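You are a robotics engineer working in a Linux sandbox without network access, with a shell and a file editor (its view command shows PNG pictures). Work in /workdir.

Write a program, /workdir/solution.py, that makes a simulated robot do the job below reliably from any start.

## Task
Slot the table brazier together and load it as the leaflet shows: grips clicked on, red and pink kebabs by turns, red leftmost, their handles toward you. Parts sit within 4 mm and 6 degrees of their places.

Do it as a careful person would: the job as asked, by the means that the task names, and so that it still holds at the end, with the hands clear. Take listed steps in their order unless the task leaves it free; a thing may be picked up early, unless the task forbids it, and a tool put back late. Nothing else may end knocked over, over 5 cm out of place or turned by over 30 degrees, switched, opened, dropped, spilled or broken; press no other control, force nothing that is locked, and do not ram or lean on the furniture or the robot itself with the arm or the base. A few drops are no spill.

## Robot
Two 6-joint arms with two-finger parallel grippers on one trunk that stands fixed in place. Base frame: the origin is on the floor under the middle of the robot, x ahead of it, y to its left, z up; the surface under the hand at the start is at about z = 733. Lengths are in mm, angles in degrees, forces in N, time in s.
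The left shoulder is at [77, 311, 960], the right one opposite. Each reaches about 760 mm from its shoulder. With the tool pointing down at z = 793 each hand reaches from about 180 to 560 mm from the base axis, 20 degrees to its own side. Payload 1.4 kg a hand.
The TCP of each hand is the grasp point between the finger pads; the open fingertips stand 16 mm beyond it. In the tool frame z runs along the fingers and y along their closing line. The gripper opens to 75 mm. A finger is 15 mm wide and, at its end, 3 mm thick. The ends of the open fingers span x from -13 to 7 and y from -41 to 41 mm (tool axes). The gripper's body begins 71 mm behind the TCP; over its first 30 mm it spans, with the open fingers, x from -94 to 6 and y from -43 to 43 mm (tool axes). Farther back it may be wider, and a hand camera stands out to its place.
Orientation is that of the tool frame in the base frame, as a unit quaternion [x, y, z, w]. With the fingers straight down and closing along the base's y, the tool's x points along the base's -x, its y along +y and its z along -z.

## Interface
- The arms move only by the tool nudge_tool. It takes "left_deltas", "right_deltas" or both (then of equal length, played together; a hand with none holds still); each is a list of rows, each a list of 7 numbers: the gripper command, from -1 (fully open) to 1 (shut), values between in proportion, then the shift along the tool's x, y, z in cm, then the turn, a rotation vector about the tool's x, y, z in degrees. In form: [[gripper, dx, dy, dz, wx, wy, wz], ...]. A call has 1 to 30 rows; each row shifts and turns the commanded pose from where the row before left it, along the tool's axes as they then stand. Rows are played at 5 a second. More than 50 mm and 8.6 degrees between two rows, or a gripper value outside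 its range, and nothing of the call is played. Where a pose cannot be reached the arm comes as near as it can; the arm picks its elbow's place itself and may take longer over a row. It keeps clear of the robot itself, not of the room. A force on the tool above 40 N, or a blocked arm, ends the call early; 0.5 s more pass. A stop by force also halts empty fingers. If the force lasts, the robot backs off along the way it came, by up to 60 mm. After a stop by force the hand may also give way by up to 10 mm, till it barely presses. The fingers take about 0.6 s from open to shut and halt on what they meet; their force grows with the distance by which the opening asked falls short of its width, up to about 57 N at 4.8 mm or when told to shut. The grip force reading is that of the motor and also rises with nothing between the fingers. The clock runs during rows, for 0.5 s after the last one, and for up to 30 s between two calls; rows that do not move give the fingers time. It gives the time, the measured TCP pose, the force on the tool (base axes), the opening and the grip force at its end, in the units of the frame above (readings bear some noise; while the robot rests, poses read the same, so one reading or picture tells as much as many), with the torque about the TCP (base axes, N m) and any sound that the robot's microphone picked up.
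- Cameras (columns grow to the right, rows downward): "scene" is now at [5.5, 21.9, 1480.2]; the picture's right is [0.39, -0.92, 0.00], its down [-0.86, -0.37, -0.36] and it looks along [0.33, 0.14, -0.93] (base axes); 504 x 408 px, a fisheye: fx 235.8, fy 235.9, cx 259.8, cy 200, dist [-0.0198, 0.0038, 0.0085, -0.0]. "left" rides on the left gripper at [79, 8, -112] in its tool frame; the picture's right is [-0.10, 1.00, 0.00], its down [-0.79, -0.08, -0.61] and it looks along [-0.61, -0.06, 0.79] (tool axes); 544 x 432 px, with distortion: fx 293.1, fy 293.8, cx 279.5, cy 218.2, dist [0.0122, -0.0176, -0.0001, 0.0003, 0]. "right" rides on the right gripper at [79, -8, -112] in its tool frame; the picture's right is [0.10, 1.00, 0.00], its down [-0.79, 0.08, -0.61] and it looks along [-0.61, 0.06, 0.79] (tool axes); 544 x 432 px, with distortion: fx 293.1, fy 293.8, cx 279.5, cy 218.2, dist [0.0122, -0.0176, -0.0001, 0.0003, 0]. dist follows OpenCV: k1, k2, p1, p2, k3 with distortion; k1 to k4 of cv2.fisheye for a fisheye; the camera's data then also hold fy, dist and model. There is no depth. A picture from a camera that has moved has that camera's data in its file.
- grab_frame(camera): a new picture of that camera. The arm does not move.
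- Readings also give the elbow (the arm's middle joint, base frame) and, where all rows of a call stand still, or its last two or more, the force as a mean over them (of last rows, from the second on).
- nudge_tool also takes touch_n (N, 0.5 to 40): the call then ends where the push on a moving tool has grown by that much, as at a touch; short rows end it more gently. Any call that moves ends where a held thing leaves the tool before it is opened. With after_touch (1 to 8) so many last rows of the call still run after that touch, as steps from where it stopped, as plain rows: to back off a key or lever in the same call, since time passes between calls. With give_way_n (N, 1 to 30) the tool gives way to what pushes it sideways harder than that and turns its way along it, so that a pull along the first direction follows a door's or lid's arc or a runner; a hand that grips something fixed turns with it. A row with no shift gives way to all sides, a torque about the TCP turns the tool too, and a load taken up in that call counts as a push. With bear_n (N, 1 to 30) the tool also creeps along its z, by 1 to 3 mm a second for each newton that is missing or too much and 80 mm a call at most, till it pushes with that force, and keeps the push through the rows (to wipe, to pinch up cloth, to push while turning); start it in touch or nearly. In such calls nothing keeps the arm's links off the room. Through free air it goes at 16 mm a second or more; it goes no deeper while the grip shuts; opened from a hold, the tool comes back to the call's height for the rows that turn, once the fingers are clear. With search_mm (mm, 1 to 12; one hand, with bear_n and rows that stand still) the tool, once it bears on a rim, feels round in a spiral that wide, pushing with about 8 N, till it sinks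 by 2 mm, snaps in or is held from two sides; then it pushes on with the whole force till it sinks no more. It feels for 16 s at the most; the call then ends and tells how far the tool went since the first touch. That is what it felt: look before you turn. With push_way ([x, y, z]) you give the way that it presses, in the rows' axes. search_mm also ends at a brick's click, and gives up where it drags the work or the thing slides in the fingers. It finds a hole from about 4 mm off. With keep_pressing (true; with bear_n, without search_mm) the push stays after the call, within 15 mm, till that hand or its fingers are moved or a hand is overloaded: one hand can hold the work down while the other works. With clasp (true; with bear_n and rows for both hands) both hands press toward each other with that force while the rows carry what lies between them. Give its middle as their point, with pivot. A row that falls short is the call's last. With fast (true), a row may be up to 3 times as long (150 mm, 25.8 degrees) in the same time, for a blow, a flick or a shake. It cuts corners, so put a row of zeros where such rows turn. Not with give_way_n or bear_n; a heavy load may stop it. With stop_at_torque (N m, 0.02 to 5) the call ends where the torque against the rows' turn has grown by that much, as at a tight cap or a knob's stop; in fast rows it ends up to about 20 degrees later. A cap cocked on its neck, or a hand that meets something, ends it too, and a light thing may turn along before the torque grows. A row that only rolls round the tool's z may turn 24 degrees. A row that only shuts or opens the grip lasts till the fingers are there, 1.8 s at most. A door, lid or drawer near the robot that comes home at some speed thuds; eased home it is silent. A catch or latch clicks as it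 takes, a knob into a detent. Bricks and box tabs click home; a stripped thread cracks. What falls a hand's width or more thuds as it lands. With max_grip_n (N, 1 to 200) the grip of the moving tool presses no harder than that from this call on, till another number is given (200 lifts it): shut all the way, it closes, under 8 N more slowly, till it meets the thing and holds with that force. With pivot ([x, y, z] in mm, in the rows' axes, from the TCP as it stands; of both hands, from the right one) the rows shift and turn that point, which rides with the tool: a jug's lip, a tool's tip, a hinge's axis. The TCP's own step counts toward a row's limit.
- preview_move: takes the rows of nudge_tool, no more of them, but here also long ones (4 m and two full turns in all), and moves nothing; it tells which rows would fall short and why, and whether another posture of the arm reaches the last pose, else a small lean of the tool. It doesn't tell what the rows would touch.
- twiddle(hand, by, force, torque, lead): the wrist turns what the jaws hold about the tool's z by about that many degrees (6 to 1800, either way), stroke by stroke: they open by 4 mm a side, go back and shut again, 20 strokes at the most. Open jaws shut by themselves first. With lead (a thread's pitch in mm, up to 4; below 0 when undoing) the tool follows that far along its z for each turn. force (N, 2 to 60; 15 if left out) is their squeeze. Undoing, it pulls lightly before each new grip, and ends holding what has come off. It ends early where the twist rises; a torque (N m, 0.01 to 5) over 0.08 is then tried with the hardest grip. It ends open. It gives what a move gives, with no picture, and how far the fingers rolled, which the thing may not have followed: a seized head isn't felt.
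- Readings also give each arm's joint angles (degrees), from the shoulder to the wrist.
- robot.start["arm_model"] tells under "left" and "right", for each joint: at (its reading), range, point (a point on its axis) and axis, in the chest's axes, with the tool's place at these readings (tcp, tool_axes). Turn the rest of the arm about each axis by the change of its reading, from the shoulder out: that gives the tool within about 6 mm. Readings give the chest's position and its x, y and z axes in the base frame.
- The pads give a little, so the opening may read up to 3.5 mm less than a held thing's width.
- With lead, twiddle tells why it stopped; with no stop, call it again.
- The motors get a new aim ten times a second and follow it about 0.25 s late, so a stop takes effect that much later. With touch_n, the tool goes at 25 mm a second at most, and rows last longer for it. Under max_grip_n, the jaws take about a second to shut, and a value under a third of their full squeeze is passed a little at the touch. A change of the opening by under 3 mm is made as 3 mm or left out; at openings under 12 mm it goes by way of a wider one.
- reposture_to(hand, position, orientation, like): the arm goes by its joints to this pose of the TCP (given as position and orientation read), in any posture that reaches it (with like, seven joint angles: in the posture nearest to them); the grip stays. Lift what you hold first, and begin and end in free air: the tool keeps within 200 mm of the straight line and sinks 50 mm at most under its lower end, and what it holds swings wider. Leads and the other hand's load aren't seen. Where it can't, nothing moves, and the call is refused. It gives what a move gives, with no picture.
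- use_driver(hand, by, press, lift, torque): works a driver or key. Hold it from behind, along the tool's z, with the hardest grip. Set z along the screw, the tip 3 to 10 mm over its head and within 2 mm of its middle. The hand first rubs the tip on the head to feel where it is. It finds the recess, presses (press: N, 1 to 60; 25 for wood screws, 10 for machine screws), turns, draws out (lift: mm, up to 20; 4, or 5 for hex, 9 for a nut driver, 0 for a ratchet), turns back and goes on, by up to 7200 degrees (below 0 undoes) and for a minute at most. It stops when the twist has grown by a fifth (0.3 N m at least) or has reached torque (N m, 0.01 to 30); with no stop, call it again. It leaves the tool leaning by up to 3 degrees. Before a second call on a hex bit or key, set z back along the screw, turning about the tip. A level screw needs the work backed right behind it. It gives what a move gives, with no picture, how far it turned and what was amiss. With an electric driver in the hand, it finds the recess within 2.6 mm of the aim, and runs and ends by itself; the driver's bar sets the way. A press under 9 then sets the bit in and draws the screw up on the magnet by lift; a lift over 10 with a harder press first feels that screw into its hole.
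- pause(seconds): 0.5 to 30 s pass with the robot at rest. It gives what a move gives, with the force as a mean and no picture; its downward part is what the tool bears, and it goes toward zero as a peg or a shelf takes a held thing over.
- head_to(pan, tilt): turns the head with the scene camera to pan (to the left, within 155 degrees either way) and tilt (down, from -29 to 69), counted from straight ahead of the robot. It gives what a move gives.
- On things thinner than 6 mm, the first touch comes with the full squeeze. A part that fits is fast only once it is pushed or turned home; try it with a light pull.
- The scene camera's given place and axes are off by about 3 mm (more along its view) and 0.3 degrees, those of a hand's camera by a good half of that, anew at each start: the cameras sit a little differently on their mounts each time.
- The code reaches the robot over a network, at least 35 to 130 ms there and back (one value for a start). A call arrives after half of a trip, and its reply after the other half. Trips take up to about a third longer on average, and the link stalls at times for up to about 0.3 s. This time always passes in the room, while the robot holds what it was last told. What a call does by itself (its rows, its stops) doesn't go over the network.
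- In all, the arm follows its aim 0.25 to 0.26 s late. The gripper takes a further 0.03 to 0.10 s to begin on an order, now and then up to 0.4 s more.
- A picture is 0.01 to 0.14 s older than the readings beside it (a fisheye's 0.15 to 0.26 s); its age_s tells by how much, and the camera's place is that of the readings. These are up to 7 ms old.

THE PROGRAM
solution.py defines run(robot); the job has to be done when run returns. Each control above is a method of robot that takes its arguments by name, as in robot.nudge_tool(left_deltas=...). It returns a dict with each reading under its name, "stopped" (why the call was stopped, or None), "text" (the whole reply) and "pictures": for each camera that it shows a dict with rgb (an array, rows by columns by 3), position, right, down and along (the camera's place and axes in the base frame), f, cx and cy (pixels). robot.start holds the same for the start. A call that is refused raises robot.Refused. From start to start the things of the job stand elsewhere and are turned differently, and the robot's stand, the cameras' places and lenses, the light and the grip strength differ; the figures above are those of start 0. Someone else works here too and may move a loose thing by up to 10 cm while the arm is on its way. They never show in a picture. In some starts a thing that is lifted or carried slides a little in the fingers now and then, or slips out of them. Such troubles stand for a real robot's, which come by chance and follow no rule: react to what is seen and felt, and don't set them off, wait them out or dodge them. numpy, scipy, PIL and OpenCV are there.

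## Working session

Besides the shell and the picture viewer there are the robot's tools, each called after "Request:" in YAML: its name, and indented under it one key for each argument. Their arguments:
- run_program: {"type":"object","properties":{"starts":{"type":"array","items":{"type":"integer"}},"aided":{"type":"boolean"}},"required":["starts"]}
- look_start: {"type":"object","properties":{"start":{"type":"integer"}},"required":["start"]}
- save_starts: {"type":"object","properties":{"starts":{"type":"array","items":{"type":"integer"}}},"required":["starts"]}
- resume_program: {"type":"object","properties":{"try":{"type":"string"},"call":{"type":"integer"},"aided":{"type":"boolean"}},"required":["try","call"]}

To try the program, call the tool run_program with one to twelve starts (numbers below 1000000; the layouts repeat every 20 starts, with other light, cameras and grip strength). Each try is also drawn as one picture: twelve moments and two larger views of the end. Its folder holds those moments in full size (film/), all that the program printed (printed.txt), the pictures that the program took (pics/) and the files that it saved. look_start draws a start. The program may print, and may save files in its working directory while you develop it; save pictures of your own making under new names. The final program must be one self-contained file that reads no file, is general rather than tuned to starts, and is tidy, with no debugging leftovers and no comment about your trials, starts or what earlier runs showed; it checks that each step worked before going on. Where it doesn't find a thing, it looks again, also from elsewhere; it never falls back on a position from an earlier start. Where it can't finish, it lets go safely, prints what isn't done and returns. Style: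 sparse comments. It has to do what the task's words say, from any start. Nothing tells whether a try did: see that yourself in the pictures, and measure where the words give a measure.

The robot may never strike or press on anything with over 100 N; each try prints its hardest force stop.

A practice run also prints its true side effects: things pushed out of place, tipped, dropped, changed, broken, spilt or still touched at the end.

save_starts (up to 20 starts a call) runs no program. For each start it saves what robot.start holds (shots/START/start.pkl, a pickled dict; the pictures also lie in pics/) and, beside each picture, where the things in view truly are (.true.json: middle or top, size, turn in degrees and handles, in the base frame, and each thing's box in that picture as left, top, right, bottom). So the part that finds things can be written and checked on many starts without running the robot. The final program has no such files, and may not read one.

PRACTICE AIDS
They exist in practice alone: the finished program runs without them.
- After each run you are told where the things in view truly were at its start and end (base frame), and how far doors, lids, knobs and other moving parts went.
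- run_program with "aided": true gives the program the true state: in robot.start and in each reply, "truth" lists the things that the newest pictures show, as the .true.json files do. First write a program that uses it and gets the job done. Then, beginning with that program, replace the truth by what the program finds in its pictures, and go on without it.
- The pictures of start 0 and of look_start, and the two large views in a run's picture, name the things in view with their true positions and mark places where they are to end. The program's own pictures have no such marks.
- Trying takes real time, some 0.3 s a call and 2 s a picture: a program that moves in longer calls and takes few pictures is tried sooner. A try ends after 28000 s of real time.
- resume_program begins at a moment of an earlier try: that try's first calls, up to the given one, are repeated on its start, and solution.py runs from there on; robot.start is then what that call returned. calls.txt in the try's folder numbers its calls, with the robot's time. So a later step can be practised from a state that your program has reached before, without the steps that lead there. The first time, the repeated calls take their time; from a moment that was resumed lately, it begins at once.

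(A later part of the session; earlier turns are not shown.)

```bash
cd /workdir; sed -n 2095,2200p solution.py; sed -n 2595,2680p solution.py
```

```text
class Handler(Finder):
    """Picks things up, passes them from hand to hand and puts them down."""

    def __init__(self, robot):
        super().__init__(robot)
        self.grasp, self.placed, self.missed = {}, {}, []

    def slack(self, name):
        hand = self.belief.things[name].parent
        if hand not in HANDS:
            return super().slack(name)
        rock = 0.3 if self.grasp[hand].style == "flat" and "plate" in name else 1.5
        return [4, 0.5, 4, rock, 8, rock], self.belief.pose(hand)

    def grips(self, hand, g, leeway):
        squeezes = not g.soft or self.reply[hand + "_gripper_force"] > 0.8
        return squeezes and self.belief.opening[hand] > max(g.width - leeway, 1)

    def play(self, hand, commands, **options):
        """Also notices when a part has slipped out of the fingers."""
        B, stopped = self.belief, super().play(hand, commands, **options)
        if stopped and B.held(hand):
            self.take(self.robot.pause(seconds=1.5))
        for holder, name in [(holder, name) for holder in HANDS for name in B.held(holder) if name != "base"]:
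            if not self.grips(holder, self.grasp[holder], 8):
                self.give_up_on(name)
                self.relax(holder)
                raise Setback(f"{name} has slipped out of the fingers")
        return stopped

    def observe(self, camera, focus=(), extra=3):
        """A hand that holds a skewer by the meat looks along it, so its picture doesn't tell how far it reaches."""
        B, fits = self.belief, super().observe(camera, focus, extra)
        for name in B.held(camera):
            g = self.grasp[camera]
            if "kebab" in name and g.style == "edge":
                pinched = shift(*g.held[:3, 3])
                B.loosen(name, lengthwise(name, 20))
                B.constrain(name, camera, inv(g.held) @ pinched, [4, 99, 99, 99, 99, 99], pinched)
        return fits

    def confirm(self, name, *cameras):
        """Makes sure by the first camera that shows it well that the thing is where it is believed to be."""
        if not any(shows(self.observe(camera, [name])[name]) for camera in cameras):
            raise Lost(name)

    def find_in_hand(self, name, view, least=0.5):
        """Finds a held thing that may have slid or swung round between the fingers. Returns whether it did."""
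        B, trials = self.belief, [(least, self.belief)]
        tool, shots = B.pose(B.things[name].parent), [SimpleNamespace(view=view, joints=B.joints)]
        for angle, drop in [*itertools.product(span(75, 15), [0]), *itertools.product(span(15, 15), [18, 36])]:
            trial = copy.deepcopy(B)
            trial.things[name].local = shift(*-drop * tool[2, :3] * (1, 0, 1)) @ turn("y", angle) @ B.things[name].local
            trial.loosen(name, [8, 1, 8, 3, 12, 3], tool)
            trials.append((recall(trial, shots, name) - abs(angle) / 700, trial))
        return adopt_best(B, trials) > least

    def close_on(self, hand, name, g):
        B = self.belief
        width = self.jaws(hand, 0, g.force)
        if g.soft and self.grips(hand, g, 6):
            # Fingers that keep up a force sink into the thing, so they are halted where they come to rest.
            self.take(self.robot.pause(seconds=1))
            width = self.jaws(hand, B.opening[hand] - 0.15, g.force)
        if not self.grips(hand, g, 6) or width > g.width + (13 if g.style == "skew" else 4):
            self.jaws(hand, g.opening, g.force)
            return False
        B.attach(name, hand)
        self.grasp[hand] = g
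        if g.style == "skew":
            B.put(name, KINDS[name], inv(g.held), [0.01] * 6, hand)
            B.loosen(name, [3, 0.5, 2.5, 3, 4, 1], B.pose(hand))
        else:
            B.things[name].local = B.things[name].local @ g.pose @ inv(g.held)
            B.loosen(name, [0.7, 4, 0.7, 4, 1, 4], B.pose(hand))
            B.constrain(name, hand, np.eye(4), [99, 0.3, 99, 3 if g.style == "edge" else 0.4, 99, 0.6], g.held)
        return True

    def let_go(self, hand, name, parent=None, resting=True):
        self.belief.attach(name, parent)
        if resting:
            self.relax(hand)
        self.jaws(hand, self.grasp[hand].opening, self.grasp[hand].force)
        self.trim[hand] = np.zeros(6)

    def seize(self, hand, name, g):
        """Looks at the thing from above, goes down and shuts the fingers on it."""
        B = self.belief

        def over(height, depth=-g.run):
            return shift(z=height) @ B.pose(name) @ g.pose @ shift(z=depth)

        high = max(headroom(B, name, B.pose(name), over(0)), 20)
        self.missed.append((hand, name, g.pose))
        self.park(OTHER[hand])
        self.jaws(hand, g.opening)
        for _ in range(3):
            self.go(hand, over(high))
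            found = self.observe(hand, [name])[name]
            if hidden(found):
                found = self.observe("scene", [name])[name]
            if not (found.ok or hidden(found)):
                raise Lost(name)
            if gap(B.pose(hand), over(high))[0] < 8:
                                        slant=slant) for angle in stage.turns for slant in slants]
        return []

    def strays(self):
        """The parts that lie loose on or in the brazier."""
        B = self.belief
        loose = [name for name in B.named(*PARTS) if name not in self.placed and B.things[name].parent not in HANDS]
        points = {name: carry(B.relative(name, "base")[0], B.shape(name).skin) for name in loose}
        return [name for name in loose if (np.abs(points[name][:, :2]) < (140, 92)).all(1).any()]

    def is_free(self, place):
        path = shift(z=np.arange(0, place.stage.rise, 5)) @ self.belief.pose(place.on) @ place.pose
        return distance_to(self.belief, self.strays(), carry(path, SHAPES[place.stage.kind].skin), 5).min() > 4

    def seat_costs(self, hand, name, places, choices, least, tightest):
        B, costs = self.belief, np.full((len(places), len(choices)), np.inf)
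        usable = np.isin(choices.style, ("flat", "edge"))
        held = choices[usable]
        held.pose = held.held
        for row, place in zip(costs, places * int(usable.any())):
            T = shift(z=9 * bool(place.stage.rails)) @ B.pose(place.on) @ place.pose @ place.slant
            row[usable] = rate(B, hand, name, T, held, place.stage.rise, least, tightest)
            if len(place.stage.hops) > 1:
                # Pushed by a hand that leans much, a part locks in its guides.
                row[usable] += (tilt(T @ held.pose) / 39) ** 10
        return costs

    def onward_costs(self, name, places):
        """For each hand and grasp: the cost of seating the thing, and of doing so or else passing it on.
        Tight grasps count only where there is no other, or after setbacks."""
        choices, onward = grasps(KINDS[name]), {}
        for least, tightest in ((2.5, 2), (1.5, 0), (0.5, -2)):
            direct = {hand: self.seat_costs(hand, name, places, choices, least, tightest).min(0) for hand in HANDS}
            if np.isfinite(list(direct.values())).any() and self.setbacks < 6 - 2 * tightest:
                break
        for hand in HANDS:
            theirs, costs = direct[OTHER[hand]], direct[hand].copy()
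            theirs = np.where(theirs <= np.sort(theirs)[5], theirs, np.inf)
            for k in np.flatnonzero((choices.style == "flat") & (costs > 2 * PASSING)):
                g = choices[k]
                taken = taking_costs(hand, g, inv(g.held), choices, theirs) if by_air(KINDS[name], g) else theirs
                costs[k] = min(costs[k], 2 * PASSING + min(taken.min(), theirs.min() + 15))
            onward[hand] = costs + choices.cost
        return direct, onward

    def pick_costs(self, hand, name, T):
        """The grasps on a thing at T, and their costs. After setbacks, tighter ones count and chance has a say."""
        choices = grasps_at(hand, self.belief.things[name].kind, T)
        gaps = [gap(pose, choices.pose) for side, thing, pose in self.missed if (side, thing) == (hand, name)]
        misses = sum((far < 10) & (angle < 12) for far, angle in gaps)
        chance = self.rng.uniform(0, 0.7 * self.setbacks, len(choices)) + 3 * misses ** 2
        rimmed = set(self.belief.named("tray", "base", "grate")) - {name}
        chance[straddles(self.belief, rimmed, T @ choices.pose, choices.opening)] = np.inf
        margin = max(2.5 - 0.7 * self.setbacks, 0.3)
        return choices, rate(self.belief, hand, name, T, choices, 0, margin, 2 * margin - 3) + choices.cost + chance

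    def choose(self, names, places):
        """The hand, thing and grasp that begin the easiest way to one of the places."""
        B, options, kind = self.belief, [], places[0].stage.kind
        direct, onward = self.onward_costs(names[0], places)
        for name, hand in itertools.product(names, HANDS):
            choices, first = self.pick_costs(hand, name, B.pose(name))
            first += burden(B, name, names)
            options += [(cost + seat, True, hand, name, g) for cost, seat, g in zip(first, direct[hand], choices)]
            options += [(cost + PASSING * (1 if by_air(kind, g) else 4), not by_air(kind, g), hand, name, g)
                        for cost, g in zip(first, choices)]
        best, choice = np.inf, None
        for cost, final, hand, name, g in sorted(options, key=lambda option: option[0]):
            if not final and cost + onward[OTHER[hand]].min() < best:
                cost += taking_costs(hand, g, inv(g.held), grasps(kind), onward[OTHER[hand]]).min()
            elif not final:
                continue
            if cost < best:
                best, choice = cost, (hand, name, g)
        if choice is None:
            raise Setback(f"no way to take a {kind} to its place")
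        return choice

    def actual_grasp(self, hand, name):
        grasp = np.array([self.grasp[hand]], GRASP).view(np.recarray)
        grasp.held[0] = inv(self.belief.relative(name, hand)[0])
        return grasp

    def free_spots(self, hand, name, worth=lambda poses: 0):
        """Poses on free parts of the table in which the hand can leave the thing, the best first.
        A thing that has swung round in the fingers may have to be left at a slant."""
```

Request:
run_program:
  starts: [344,345,346,347]

```text
start 344: the program ran to its end; ended at 965 s after 559 calls; force stops 0; side effects: none; picture: runs/102_start344/film.png
truly, at the start (base frame, mm): brazier base middle [465.0, 123.0, 747.0], turned -91.0 degrees; brazier end plate middle [500.0, 430.0, 801.0], turned -90.0 degrees; notched side plate middle [390.0, 430.0, 776.0], turned -90.0 degrees; brazier end plate middle [630.0, 481.0, 746.0], turned -94.0 degrees; notched side plate middle [445.0, 430.0, 776.0], turned -90.0 degrees; coal grate middle [283.0, 442.0, 749.0], turned 91.0 degrees; charcoal briquette middle [315.0, 184.0, 749.0], turned 100.0 degrees; charcoal briquette middle [272.0, 39.0, 749.0], turned 71.0 degrees; lamb cube kebab middle [463.0, -146.0, 751.0], turned -103.0 degrees; minced kebab middle [441.0, -237.0, 751.0], turned -103.0 degrees; lamb cube kebab middle [452.0, -192.0, 751.0], turned -103.0 degrees; minced kebab middle [409.0, -375.0, 751.0], turned -103.0 degrees; lamb cube kebab middle [420.0, -329.0, 751.0], turned -103.0 degrees; minced kebab middle [430.0, -283.0, 751.0], turned -103.0 degrees; wooden carrying grip middle [223.0, -168.0, 739.0], turned 86.0 degrees; wooden carrying grip middle [216.0, -277.0, 739.0], turned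 103.0 degrees
truly, at the end (base frame, mm): brazier base middle [479.0, 89.0, 747.0], turned -86.0 degrees; brazier end plate middle [469.0, 210.0, 804.0], turned -176.0 degrees; notched side plate middle [413.0, 83.0, 808.0], turned 94.0 degrees; brazier end plate middle [487.0, -33.0, 803.0], turned 4.0 degrees; notched side plate middle [543.0, 94.0, 808.0], turned -86.0 degrees; coal grate middle [478.0, 89.0, 791.0], turned 94.0 degrees; charcoal briquette middle [485.0, 19.0, 795.0], turned 94.0 degrees; charcoal briquette middle [473.0, 155.0, 795.0], turned 94.0 degrees; lamb cube kebab middle [435.0, 181.0, 839.0], turned -85.0 degrees; minced kebab middle [440.0, 143.0, 839.0], turned -86.0 degrees; lamb cube kebab middle [443.0, 104.0, 839.0], turned -86.0 degrees; minced kebab middle [453.0, -8.0, 839.0], turned -85.0 degrees; lamb cube kebab middle [447.0, 29.0, 839.0], turned -86.0 degrees; minced kebab middle [447.0, 67.0, 839.0], turned -86.0 degrees; wooden carrying grip middle [469.0, 209.0, 863.0], turned -176.0 degrees; wooden carrying grip middle [487.0, -33.0, 863.0], turned 5.0 degrees
the brazier is assembled and loaded

start 345: the program ran to its end; ended at 1070 s after 603 calls; force stops 0; side effects: none; picture: runs/102_start345/film.png
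truly, at the start (base frame, mm): brazier base middle [483.0, -2.0, 747.0], turned -91.0 degrees; brazier end plate middle [550.0, 330.0, 801.0], turned -90.0 degrees; notched side plate middle [440.0, 330.0, 776.0], turned -90.0 degrees; brazier end plate middle [671.0, 305.0, 745.0], turned -112.0 degrees; notched side plate middle [495.0, 330.0, 776.0], turned -90.0 degrees; coal grate middle [337.0, 457.0, 749.0], turned 88.0 degrees; charcoal briquette middle [307.0, 209.0, 749.0], turned -43.0 degrees; charcoal briquette middle [294.0, -56.0, 749.0], turned -149.0 degrees; lamb cube kebab middle [477.0, -258.0, 751.0], turned -81.0 degrees; minced kebab middle [492.0, -351.0, 751.0], turned -81.0 degrees; lamb cube kebab middle [484.0, -305.0, 751.0], turned -81.0 degrees; minced kebab middle [514.0, -490.0, 751.0], turned -81.0 degrees; lamb cube kebab middle [507.0, -444.0, 751.0], turned -81.0 degrees; minced kebab middle [499.0, -398.0, 751.0], turned -81.0 degrees; wooden carrying grip middle [276.0, -195.0, 739.0], turned -100.0 degrees; wooden carrying grip middle [298.0, -383.0, 739.0], turned -98.0 degrees
truly, at the end (base frame, mm): brazier base middle [449.0, -31.0, 747.0], turned -85.0 degrees; brazier end plate middle [438.0, 90.0, 803.0], turned -175.0 degrees; notched side plate middle [384.0, -37.0, 808.0], turned 95.0 degrees; brazier end plate middle [460.0, -152.0, 803.0], turned 5.0 degrees; notched side plate middle [514.0, -25.0, 808.0], turned 95.0 degrees; coal grate middle [447.0, -34.0, 791.0], turned 95.0 degrees; charcoal briquette middle [455.0, -98.0, 795.0], turned -84.0 degrees; charcoal briquette middle [441.0, 36.0, 795.0], turned -84.0 degrees; lamb cube kebab middle [411.0, -15.0, 839.0], turned -85.0 degrees; minced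 kebab middle [408.0, 23.0, 839.0], turned -85.0 degrees; lamb cube kebab middle [406.0, 60.0, 839.0], turned -85.0 degrees; minced kebab middle [423.0, -128.0, 839.0], turned -85.0 degrees; lamb cube kebab middle [420.0, -90.0, 839.0], turned -85.0 degrees; minced kebab middle [417.0, -52.0, 839.0], turned -85.0 degrees; wooden carrying grip middle [460.0, -152.0, 863.0], turned 6.0 degrees; wooden carrying grip middle [438.0, 90.0, 863.0], turned -175.0 degrees
setback: end_plate1 has slipped out of the fingers
setback: pink_kebab3 did not come along
the brazier is assembled and loaded

start 346: the program ran to its end; ended at 950 s after 554 calls; force stops 0; side effects: none; picture: runs/102_start346/film.png
truly, at the start (base frame, mm): brazier base middle [488.0, 82.0, 747.0], turned -91.0 degrees; brazier end plate middle [500.0, 430.0, 801.0], turned -90.0 degrees; notched side plate middle [390.0, 430.0, 776.0], turned -90.0 degrees; brazier end plate middle [601.0, 370.0, 750.0], turned 76.0 degrees; notched side plate middle [445.0, 430.0, 776.0], turned -90.0 degrees; coal grate middle [287.0, 454.0, 749.0], turned -91.0 degrees; charcoal briquette middle [279.0, 224.0, 749.0], turned -100.0 degrees; charcoal briquette middle [249.0, 109.0, 749.0], turned -126.0 degrees; lamb cube kebab middle [448.0, -150.0, 751.0], turned -91.0 degrees; minced kebab middle [447.0, -244.0, 751.0], turned -91.0 degrees; lamb cube kebab middle [448.0, -197.0, 751.0], turned -91.0 degrees; minced kebab middle [445.0, -385.0, 751.0], turned -91.0 degrees; lamb cube kebab middle [445.0, -338.0, 751.0], turned -91.0 degrees; minced kebab middle [446.0, -291.0, 751.0], turned -91.0 degrees; wooden carrying grip middle [291.0, -44.0, 739.0], turned -136.0 degrees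; wooden carrying grip middle [217.0, -283.0, 739.0], turned -33.0 degrees
truly, at the end (base frame, mm): brazier base middle [433.0, 113.0, 747.0], turned -91.0 degrees; brazier end plate middle [436.0, 234.0, 803.0], turned -1.0 degrees; notched side plate middle [368.0, 114.0, 808.0], turned 89.0 degrees; brazier end plate middle [431.0, -9.0, 803.0], turned -1.0 degrees; notched side plate middle [498.0, 112.0, 808.0], turned -91.0 degrees; coal grate middle [433.0, 113.0, 791.0], turned -91.0 degrees; charcoal briquette middle [435.0, 181.0, 795.0], turned -91.0 degrees; charcoal briquette middle [433.0, 45.0, 795.0], turned -91.0 degrees; lamb cube kebab middle [401.0, 208.0, 839.0], turned -91.0 degrees; minced kebab middle [399.0, 94.0, 839.0], turned -91.0 degrees; lamb cube kebab middle [398.0, 132.0, 839.0], turned -91.0 degrees; minced kebab middle [401.0, 171.0, 839.0], turned -91.0 degrees; lamb cube kebab middle [397.0, 57.0, 839.0], turned -91.0 degrees; minced kebab middle [398.0, 18.0, 839.0], turned -91.0 degrees; wooden carrying grip middle [431.0, -9.0, 863.0], turned -1.0 degrees; wooden carrying grip middle [436.0, 234.0, 863.0], turned 179.0 degrees
setback: lost sight of base
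setback: end_plate2 has slipped out of the fingers
the brazier is assembled and loaded

start 347: the program ran to its end; ended at 985 s after 586 calls; force stops 0; side effects: none; picture: runs/102_start347/film.png
truly, at the start (base frame, mm): brazier base middle [487.0, 194.0, 747.0], turned -178.0 degrees; brazier end plate middle [500.0, 480.0, 801.0], turned -90.0 degrees; notched side plate middle [390.0, 480.0, 776.0], turned -90.0 degrees; brazier end plate middle [555.0, 480.0, 801.0], turned -90.0 degrees; notched side plate middle [445.0, 480.0, 776.0], turned -90.0 degrees; coal grate middle [267.0, 498.0, 749.0], turned -84.0 degrees; charcoal briquette middle [242.0, 286.0, 749.0], turned 60.0 degrees; charcoal briquette middle [286.0, 174.0, 749.0], turned -96.0 degrees; lamb cube kebab middle [429.0, -104.0, 751.0], turned -73.0 degrees; minced kebab middle [456.0, -194.0, 751.0], turned -73.0 degrees; lamb cube kebab middle [443.0, -149.0, 751.0], turned -73.0 degrees; minced kebab middle [496.0, -329.0, 751.0], turned -73.0 degrees; lamb cube kebab middle [483.0, -284.0, 751.0], turned -73.0 degrees; minced kebab middle [469.0, -239.0, 751.0], turned -73.0 degrees; wooden carrying grip middle [275.0, 77.0, 739.0], turned 93.0 degrees; wooden carrying grip middle [235.0, -214.0, 739.0], turned 100.0 degrees
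truly, at the end (base frame, mm): brazier base middle [458.0, 130.0, 747.0], turned 102.0 degrees; brazier end plate middle [433.0, 249.0, 803.0], turned -168.0 degrees; notched side plate middle [394.0, 116.0, 808.0], turned 102.0 degrees; brazier end plate middle [482.0, 10.0, 803.0], turned -168.0 degrees; notched side plate middle [521.0, 143.0, 808.0], turned 102.0 degrees; coal grate middle [458.0, 130.0, 791.0], turned -78.0 degrees; charcoal briquette middle [472.0, 62.0, 795.0], turned 102.0 degrees; charcoal briquette middle [445.0, 196.0, 795.0], turned -78.0 degrees; lamb cube kebab middle [405.0, 216.0, 839.0], turned -78.0 degrees; minced kebab middle [444.0, 30.0, 839.0], turned -78.0 degrees; lamb cube kebab middle [419.0, 140.0, 839.0], turned -78.0 degrees; minced kebab middle [413.0, 178.0, 839.0], turned -78.0 degrees; lamb cube kebab middle [433.0, 67.0, 839.0], turned -78.0 degrees; minced kebab middle [428.0, 105.0, 839.0], turned -78.0 degrees; wooden carrying grip middle [433.0, 249.0, 863.0], turned -168.0 degrees; wooden carrying grip middle [482.0, 10.0, 863.0], turned 12.0 degrees
the brazier is assembled and loaded
```

```bash
cd /workdir; cat dev/measure.py | head -60; python3 dev/measure.py <<'EOF'
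344: 479 89 747 -86; 469 210 804 -176; 413 83 808 94; 487 -33 803 4; 543 94 808 -86; 478 89 791 94; 485 19 795 94; 473 155 795 94; 435 181 839 -85; 440 143 839 -86; 443 104 839 -86; 453 -8 839 -85; 447 29 839 -86; 447 67 839 -86; 469 209 863 -176; 487 -33 863 5
345: 449 -31 747 -85; 438 90 803 -175; 384 -37 808 95; 460 -152 803 5; 514 -25 808 95; 447 -34 791 95; 455 -98 795 -84; 441 36 795 -84; 411 -15 839 -85; 408 23 839 -85; 406 60 839 -85; 423 -128 839 -85; 420 -90 839 -85; 417 -52 839 -85; 460 -152 863 6; 438 90 863 -175
346: 433 113 747 -91; 436 234 803 -1; 368 114 808 89; 431 -9 803 -1; 498 112 808 -91; 433 113 791 -91; 435 181 795 -91; 433 45 795 -91; 401 208 839 -91; 399 94 839 -91; 398 132 839 -91; 401 171 839 -91; 397 57 839 -91; 398 18 839 -91; 431 -9 863 -1; 436 234 863 179
347: 458 130 747 102; 433 249 803 -168; 394 116 808 102; 482 10 803 -168; 521 143 808 102; 458 130 791 -78; 472 62 795 102; 445 196 795 -78; 405 216 839 -78; 444 30 839 -78; 419 140 839 -78; 413 178 839 -78; 433 67 839 -78; 428 105 839 -78; 433 249 863 -168; 482 10 863 12
EOF
```

```text
import sys, numpy as np
# rows: base, end, side, end, side, grate, briq, briq, red, pink, red, pink, red, pink, grip, grip
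KINDS="base end side end side grate briq briq red pink red pink red pink grip grip".split()
def check(label, text):
    v=np.array(text.replace(';',' ').split(),float).reshape(16,4)
    b=v[0]; yaw=((b[3]+90)%180)  # turn of the long axis away from +y
    yaw=yaw-180 if yaw>90 else yaw
    # refine the turn from the two end plates
    e=v[1,:2]-v[3,:2]; e=e*np.sign(e[1]); L=e/np.linalg.norm(e); F=np.array([L[1],-L[0]])
    places=dict(end=[(0,122,803.3),(0,-122,803.3)],side=[(65,0,808.3),(-65,0,808.3)],grate=[(0,0,791)],briq=[(0,68,795),(0,-68,795)],
      red=[(-35,y,839) for y in (95,19,-57)],pink=[(-35,y,839) for y in (57,-19,-95)],grip=[(0,122,863),(0,-122,863)])
    worst=(0,'');wa=0; used=set()
    for k,r in zip(KINDS[1:],v[1:]):
        p=np.array([(r[:2]-b[:2])@F,(r[:2]-b[:2])@L,r[2]])
        d=[np.linalg.norm(p-q) for q in places[k]]; i=int(np.argmin(d)); assert (k,i) not in used; used.add((k,i))
        worst=max(worst,(d[i],k))
        ref={'end':90,'grip':90}.get(k,0)
        a=abs((r[3]-b[3]-ref+90)%180-90); wa=max(wa,a)
        if k in('red','pink'): assert abs(r[3]+90)<30
    print(label,'worst %.1f mm (%s), %.0f deg'%(*worst,wa))
if __name__=='__main__':
  for line in sys.stdin:
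    if line.strip():
        a,t=line.split(':'); check(a,t)
344 worst 2.4 mm (briq), 1 deg
345 worst 3.6 mm (grate), 1 deg
346 worst 2.1 mm (pink), 0 deg
347 worst 2.2 mm (red), 0 deg
```

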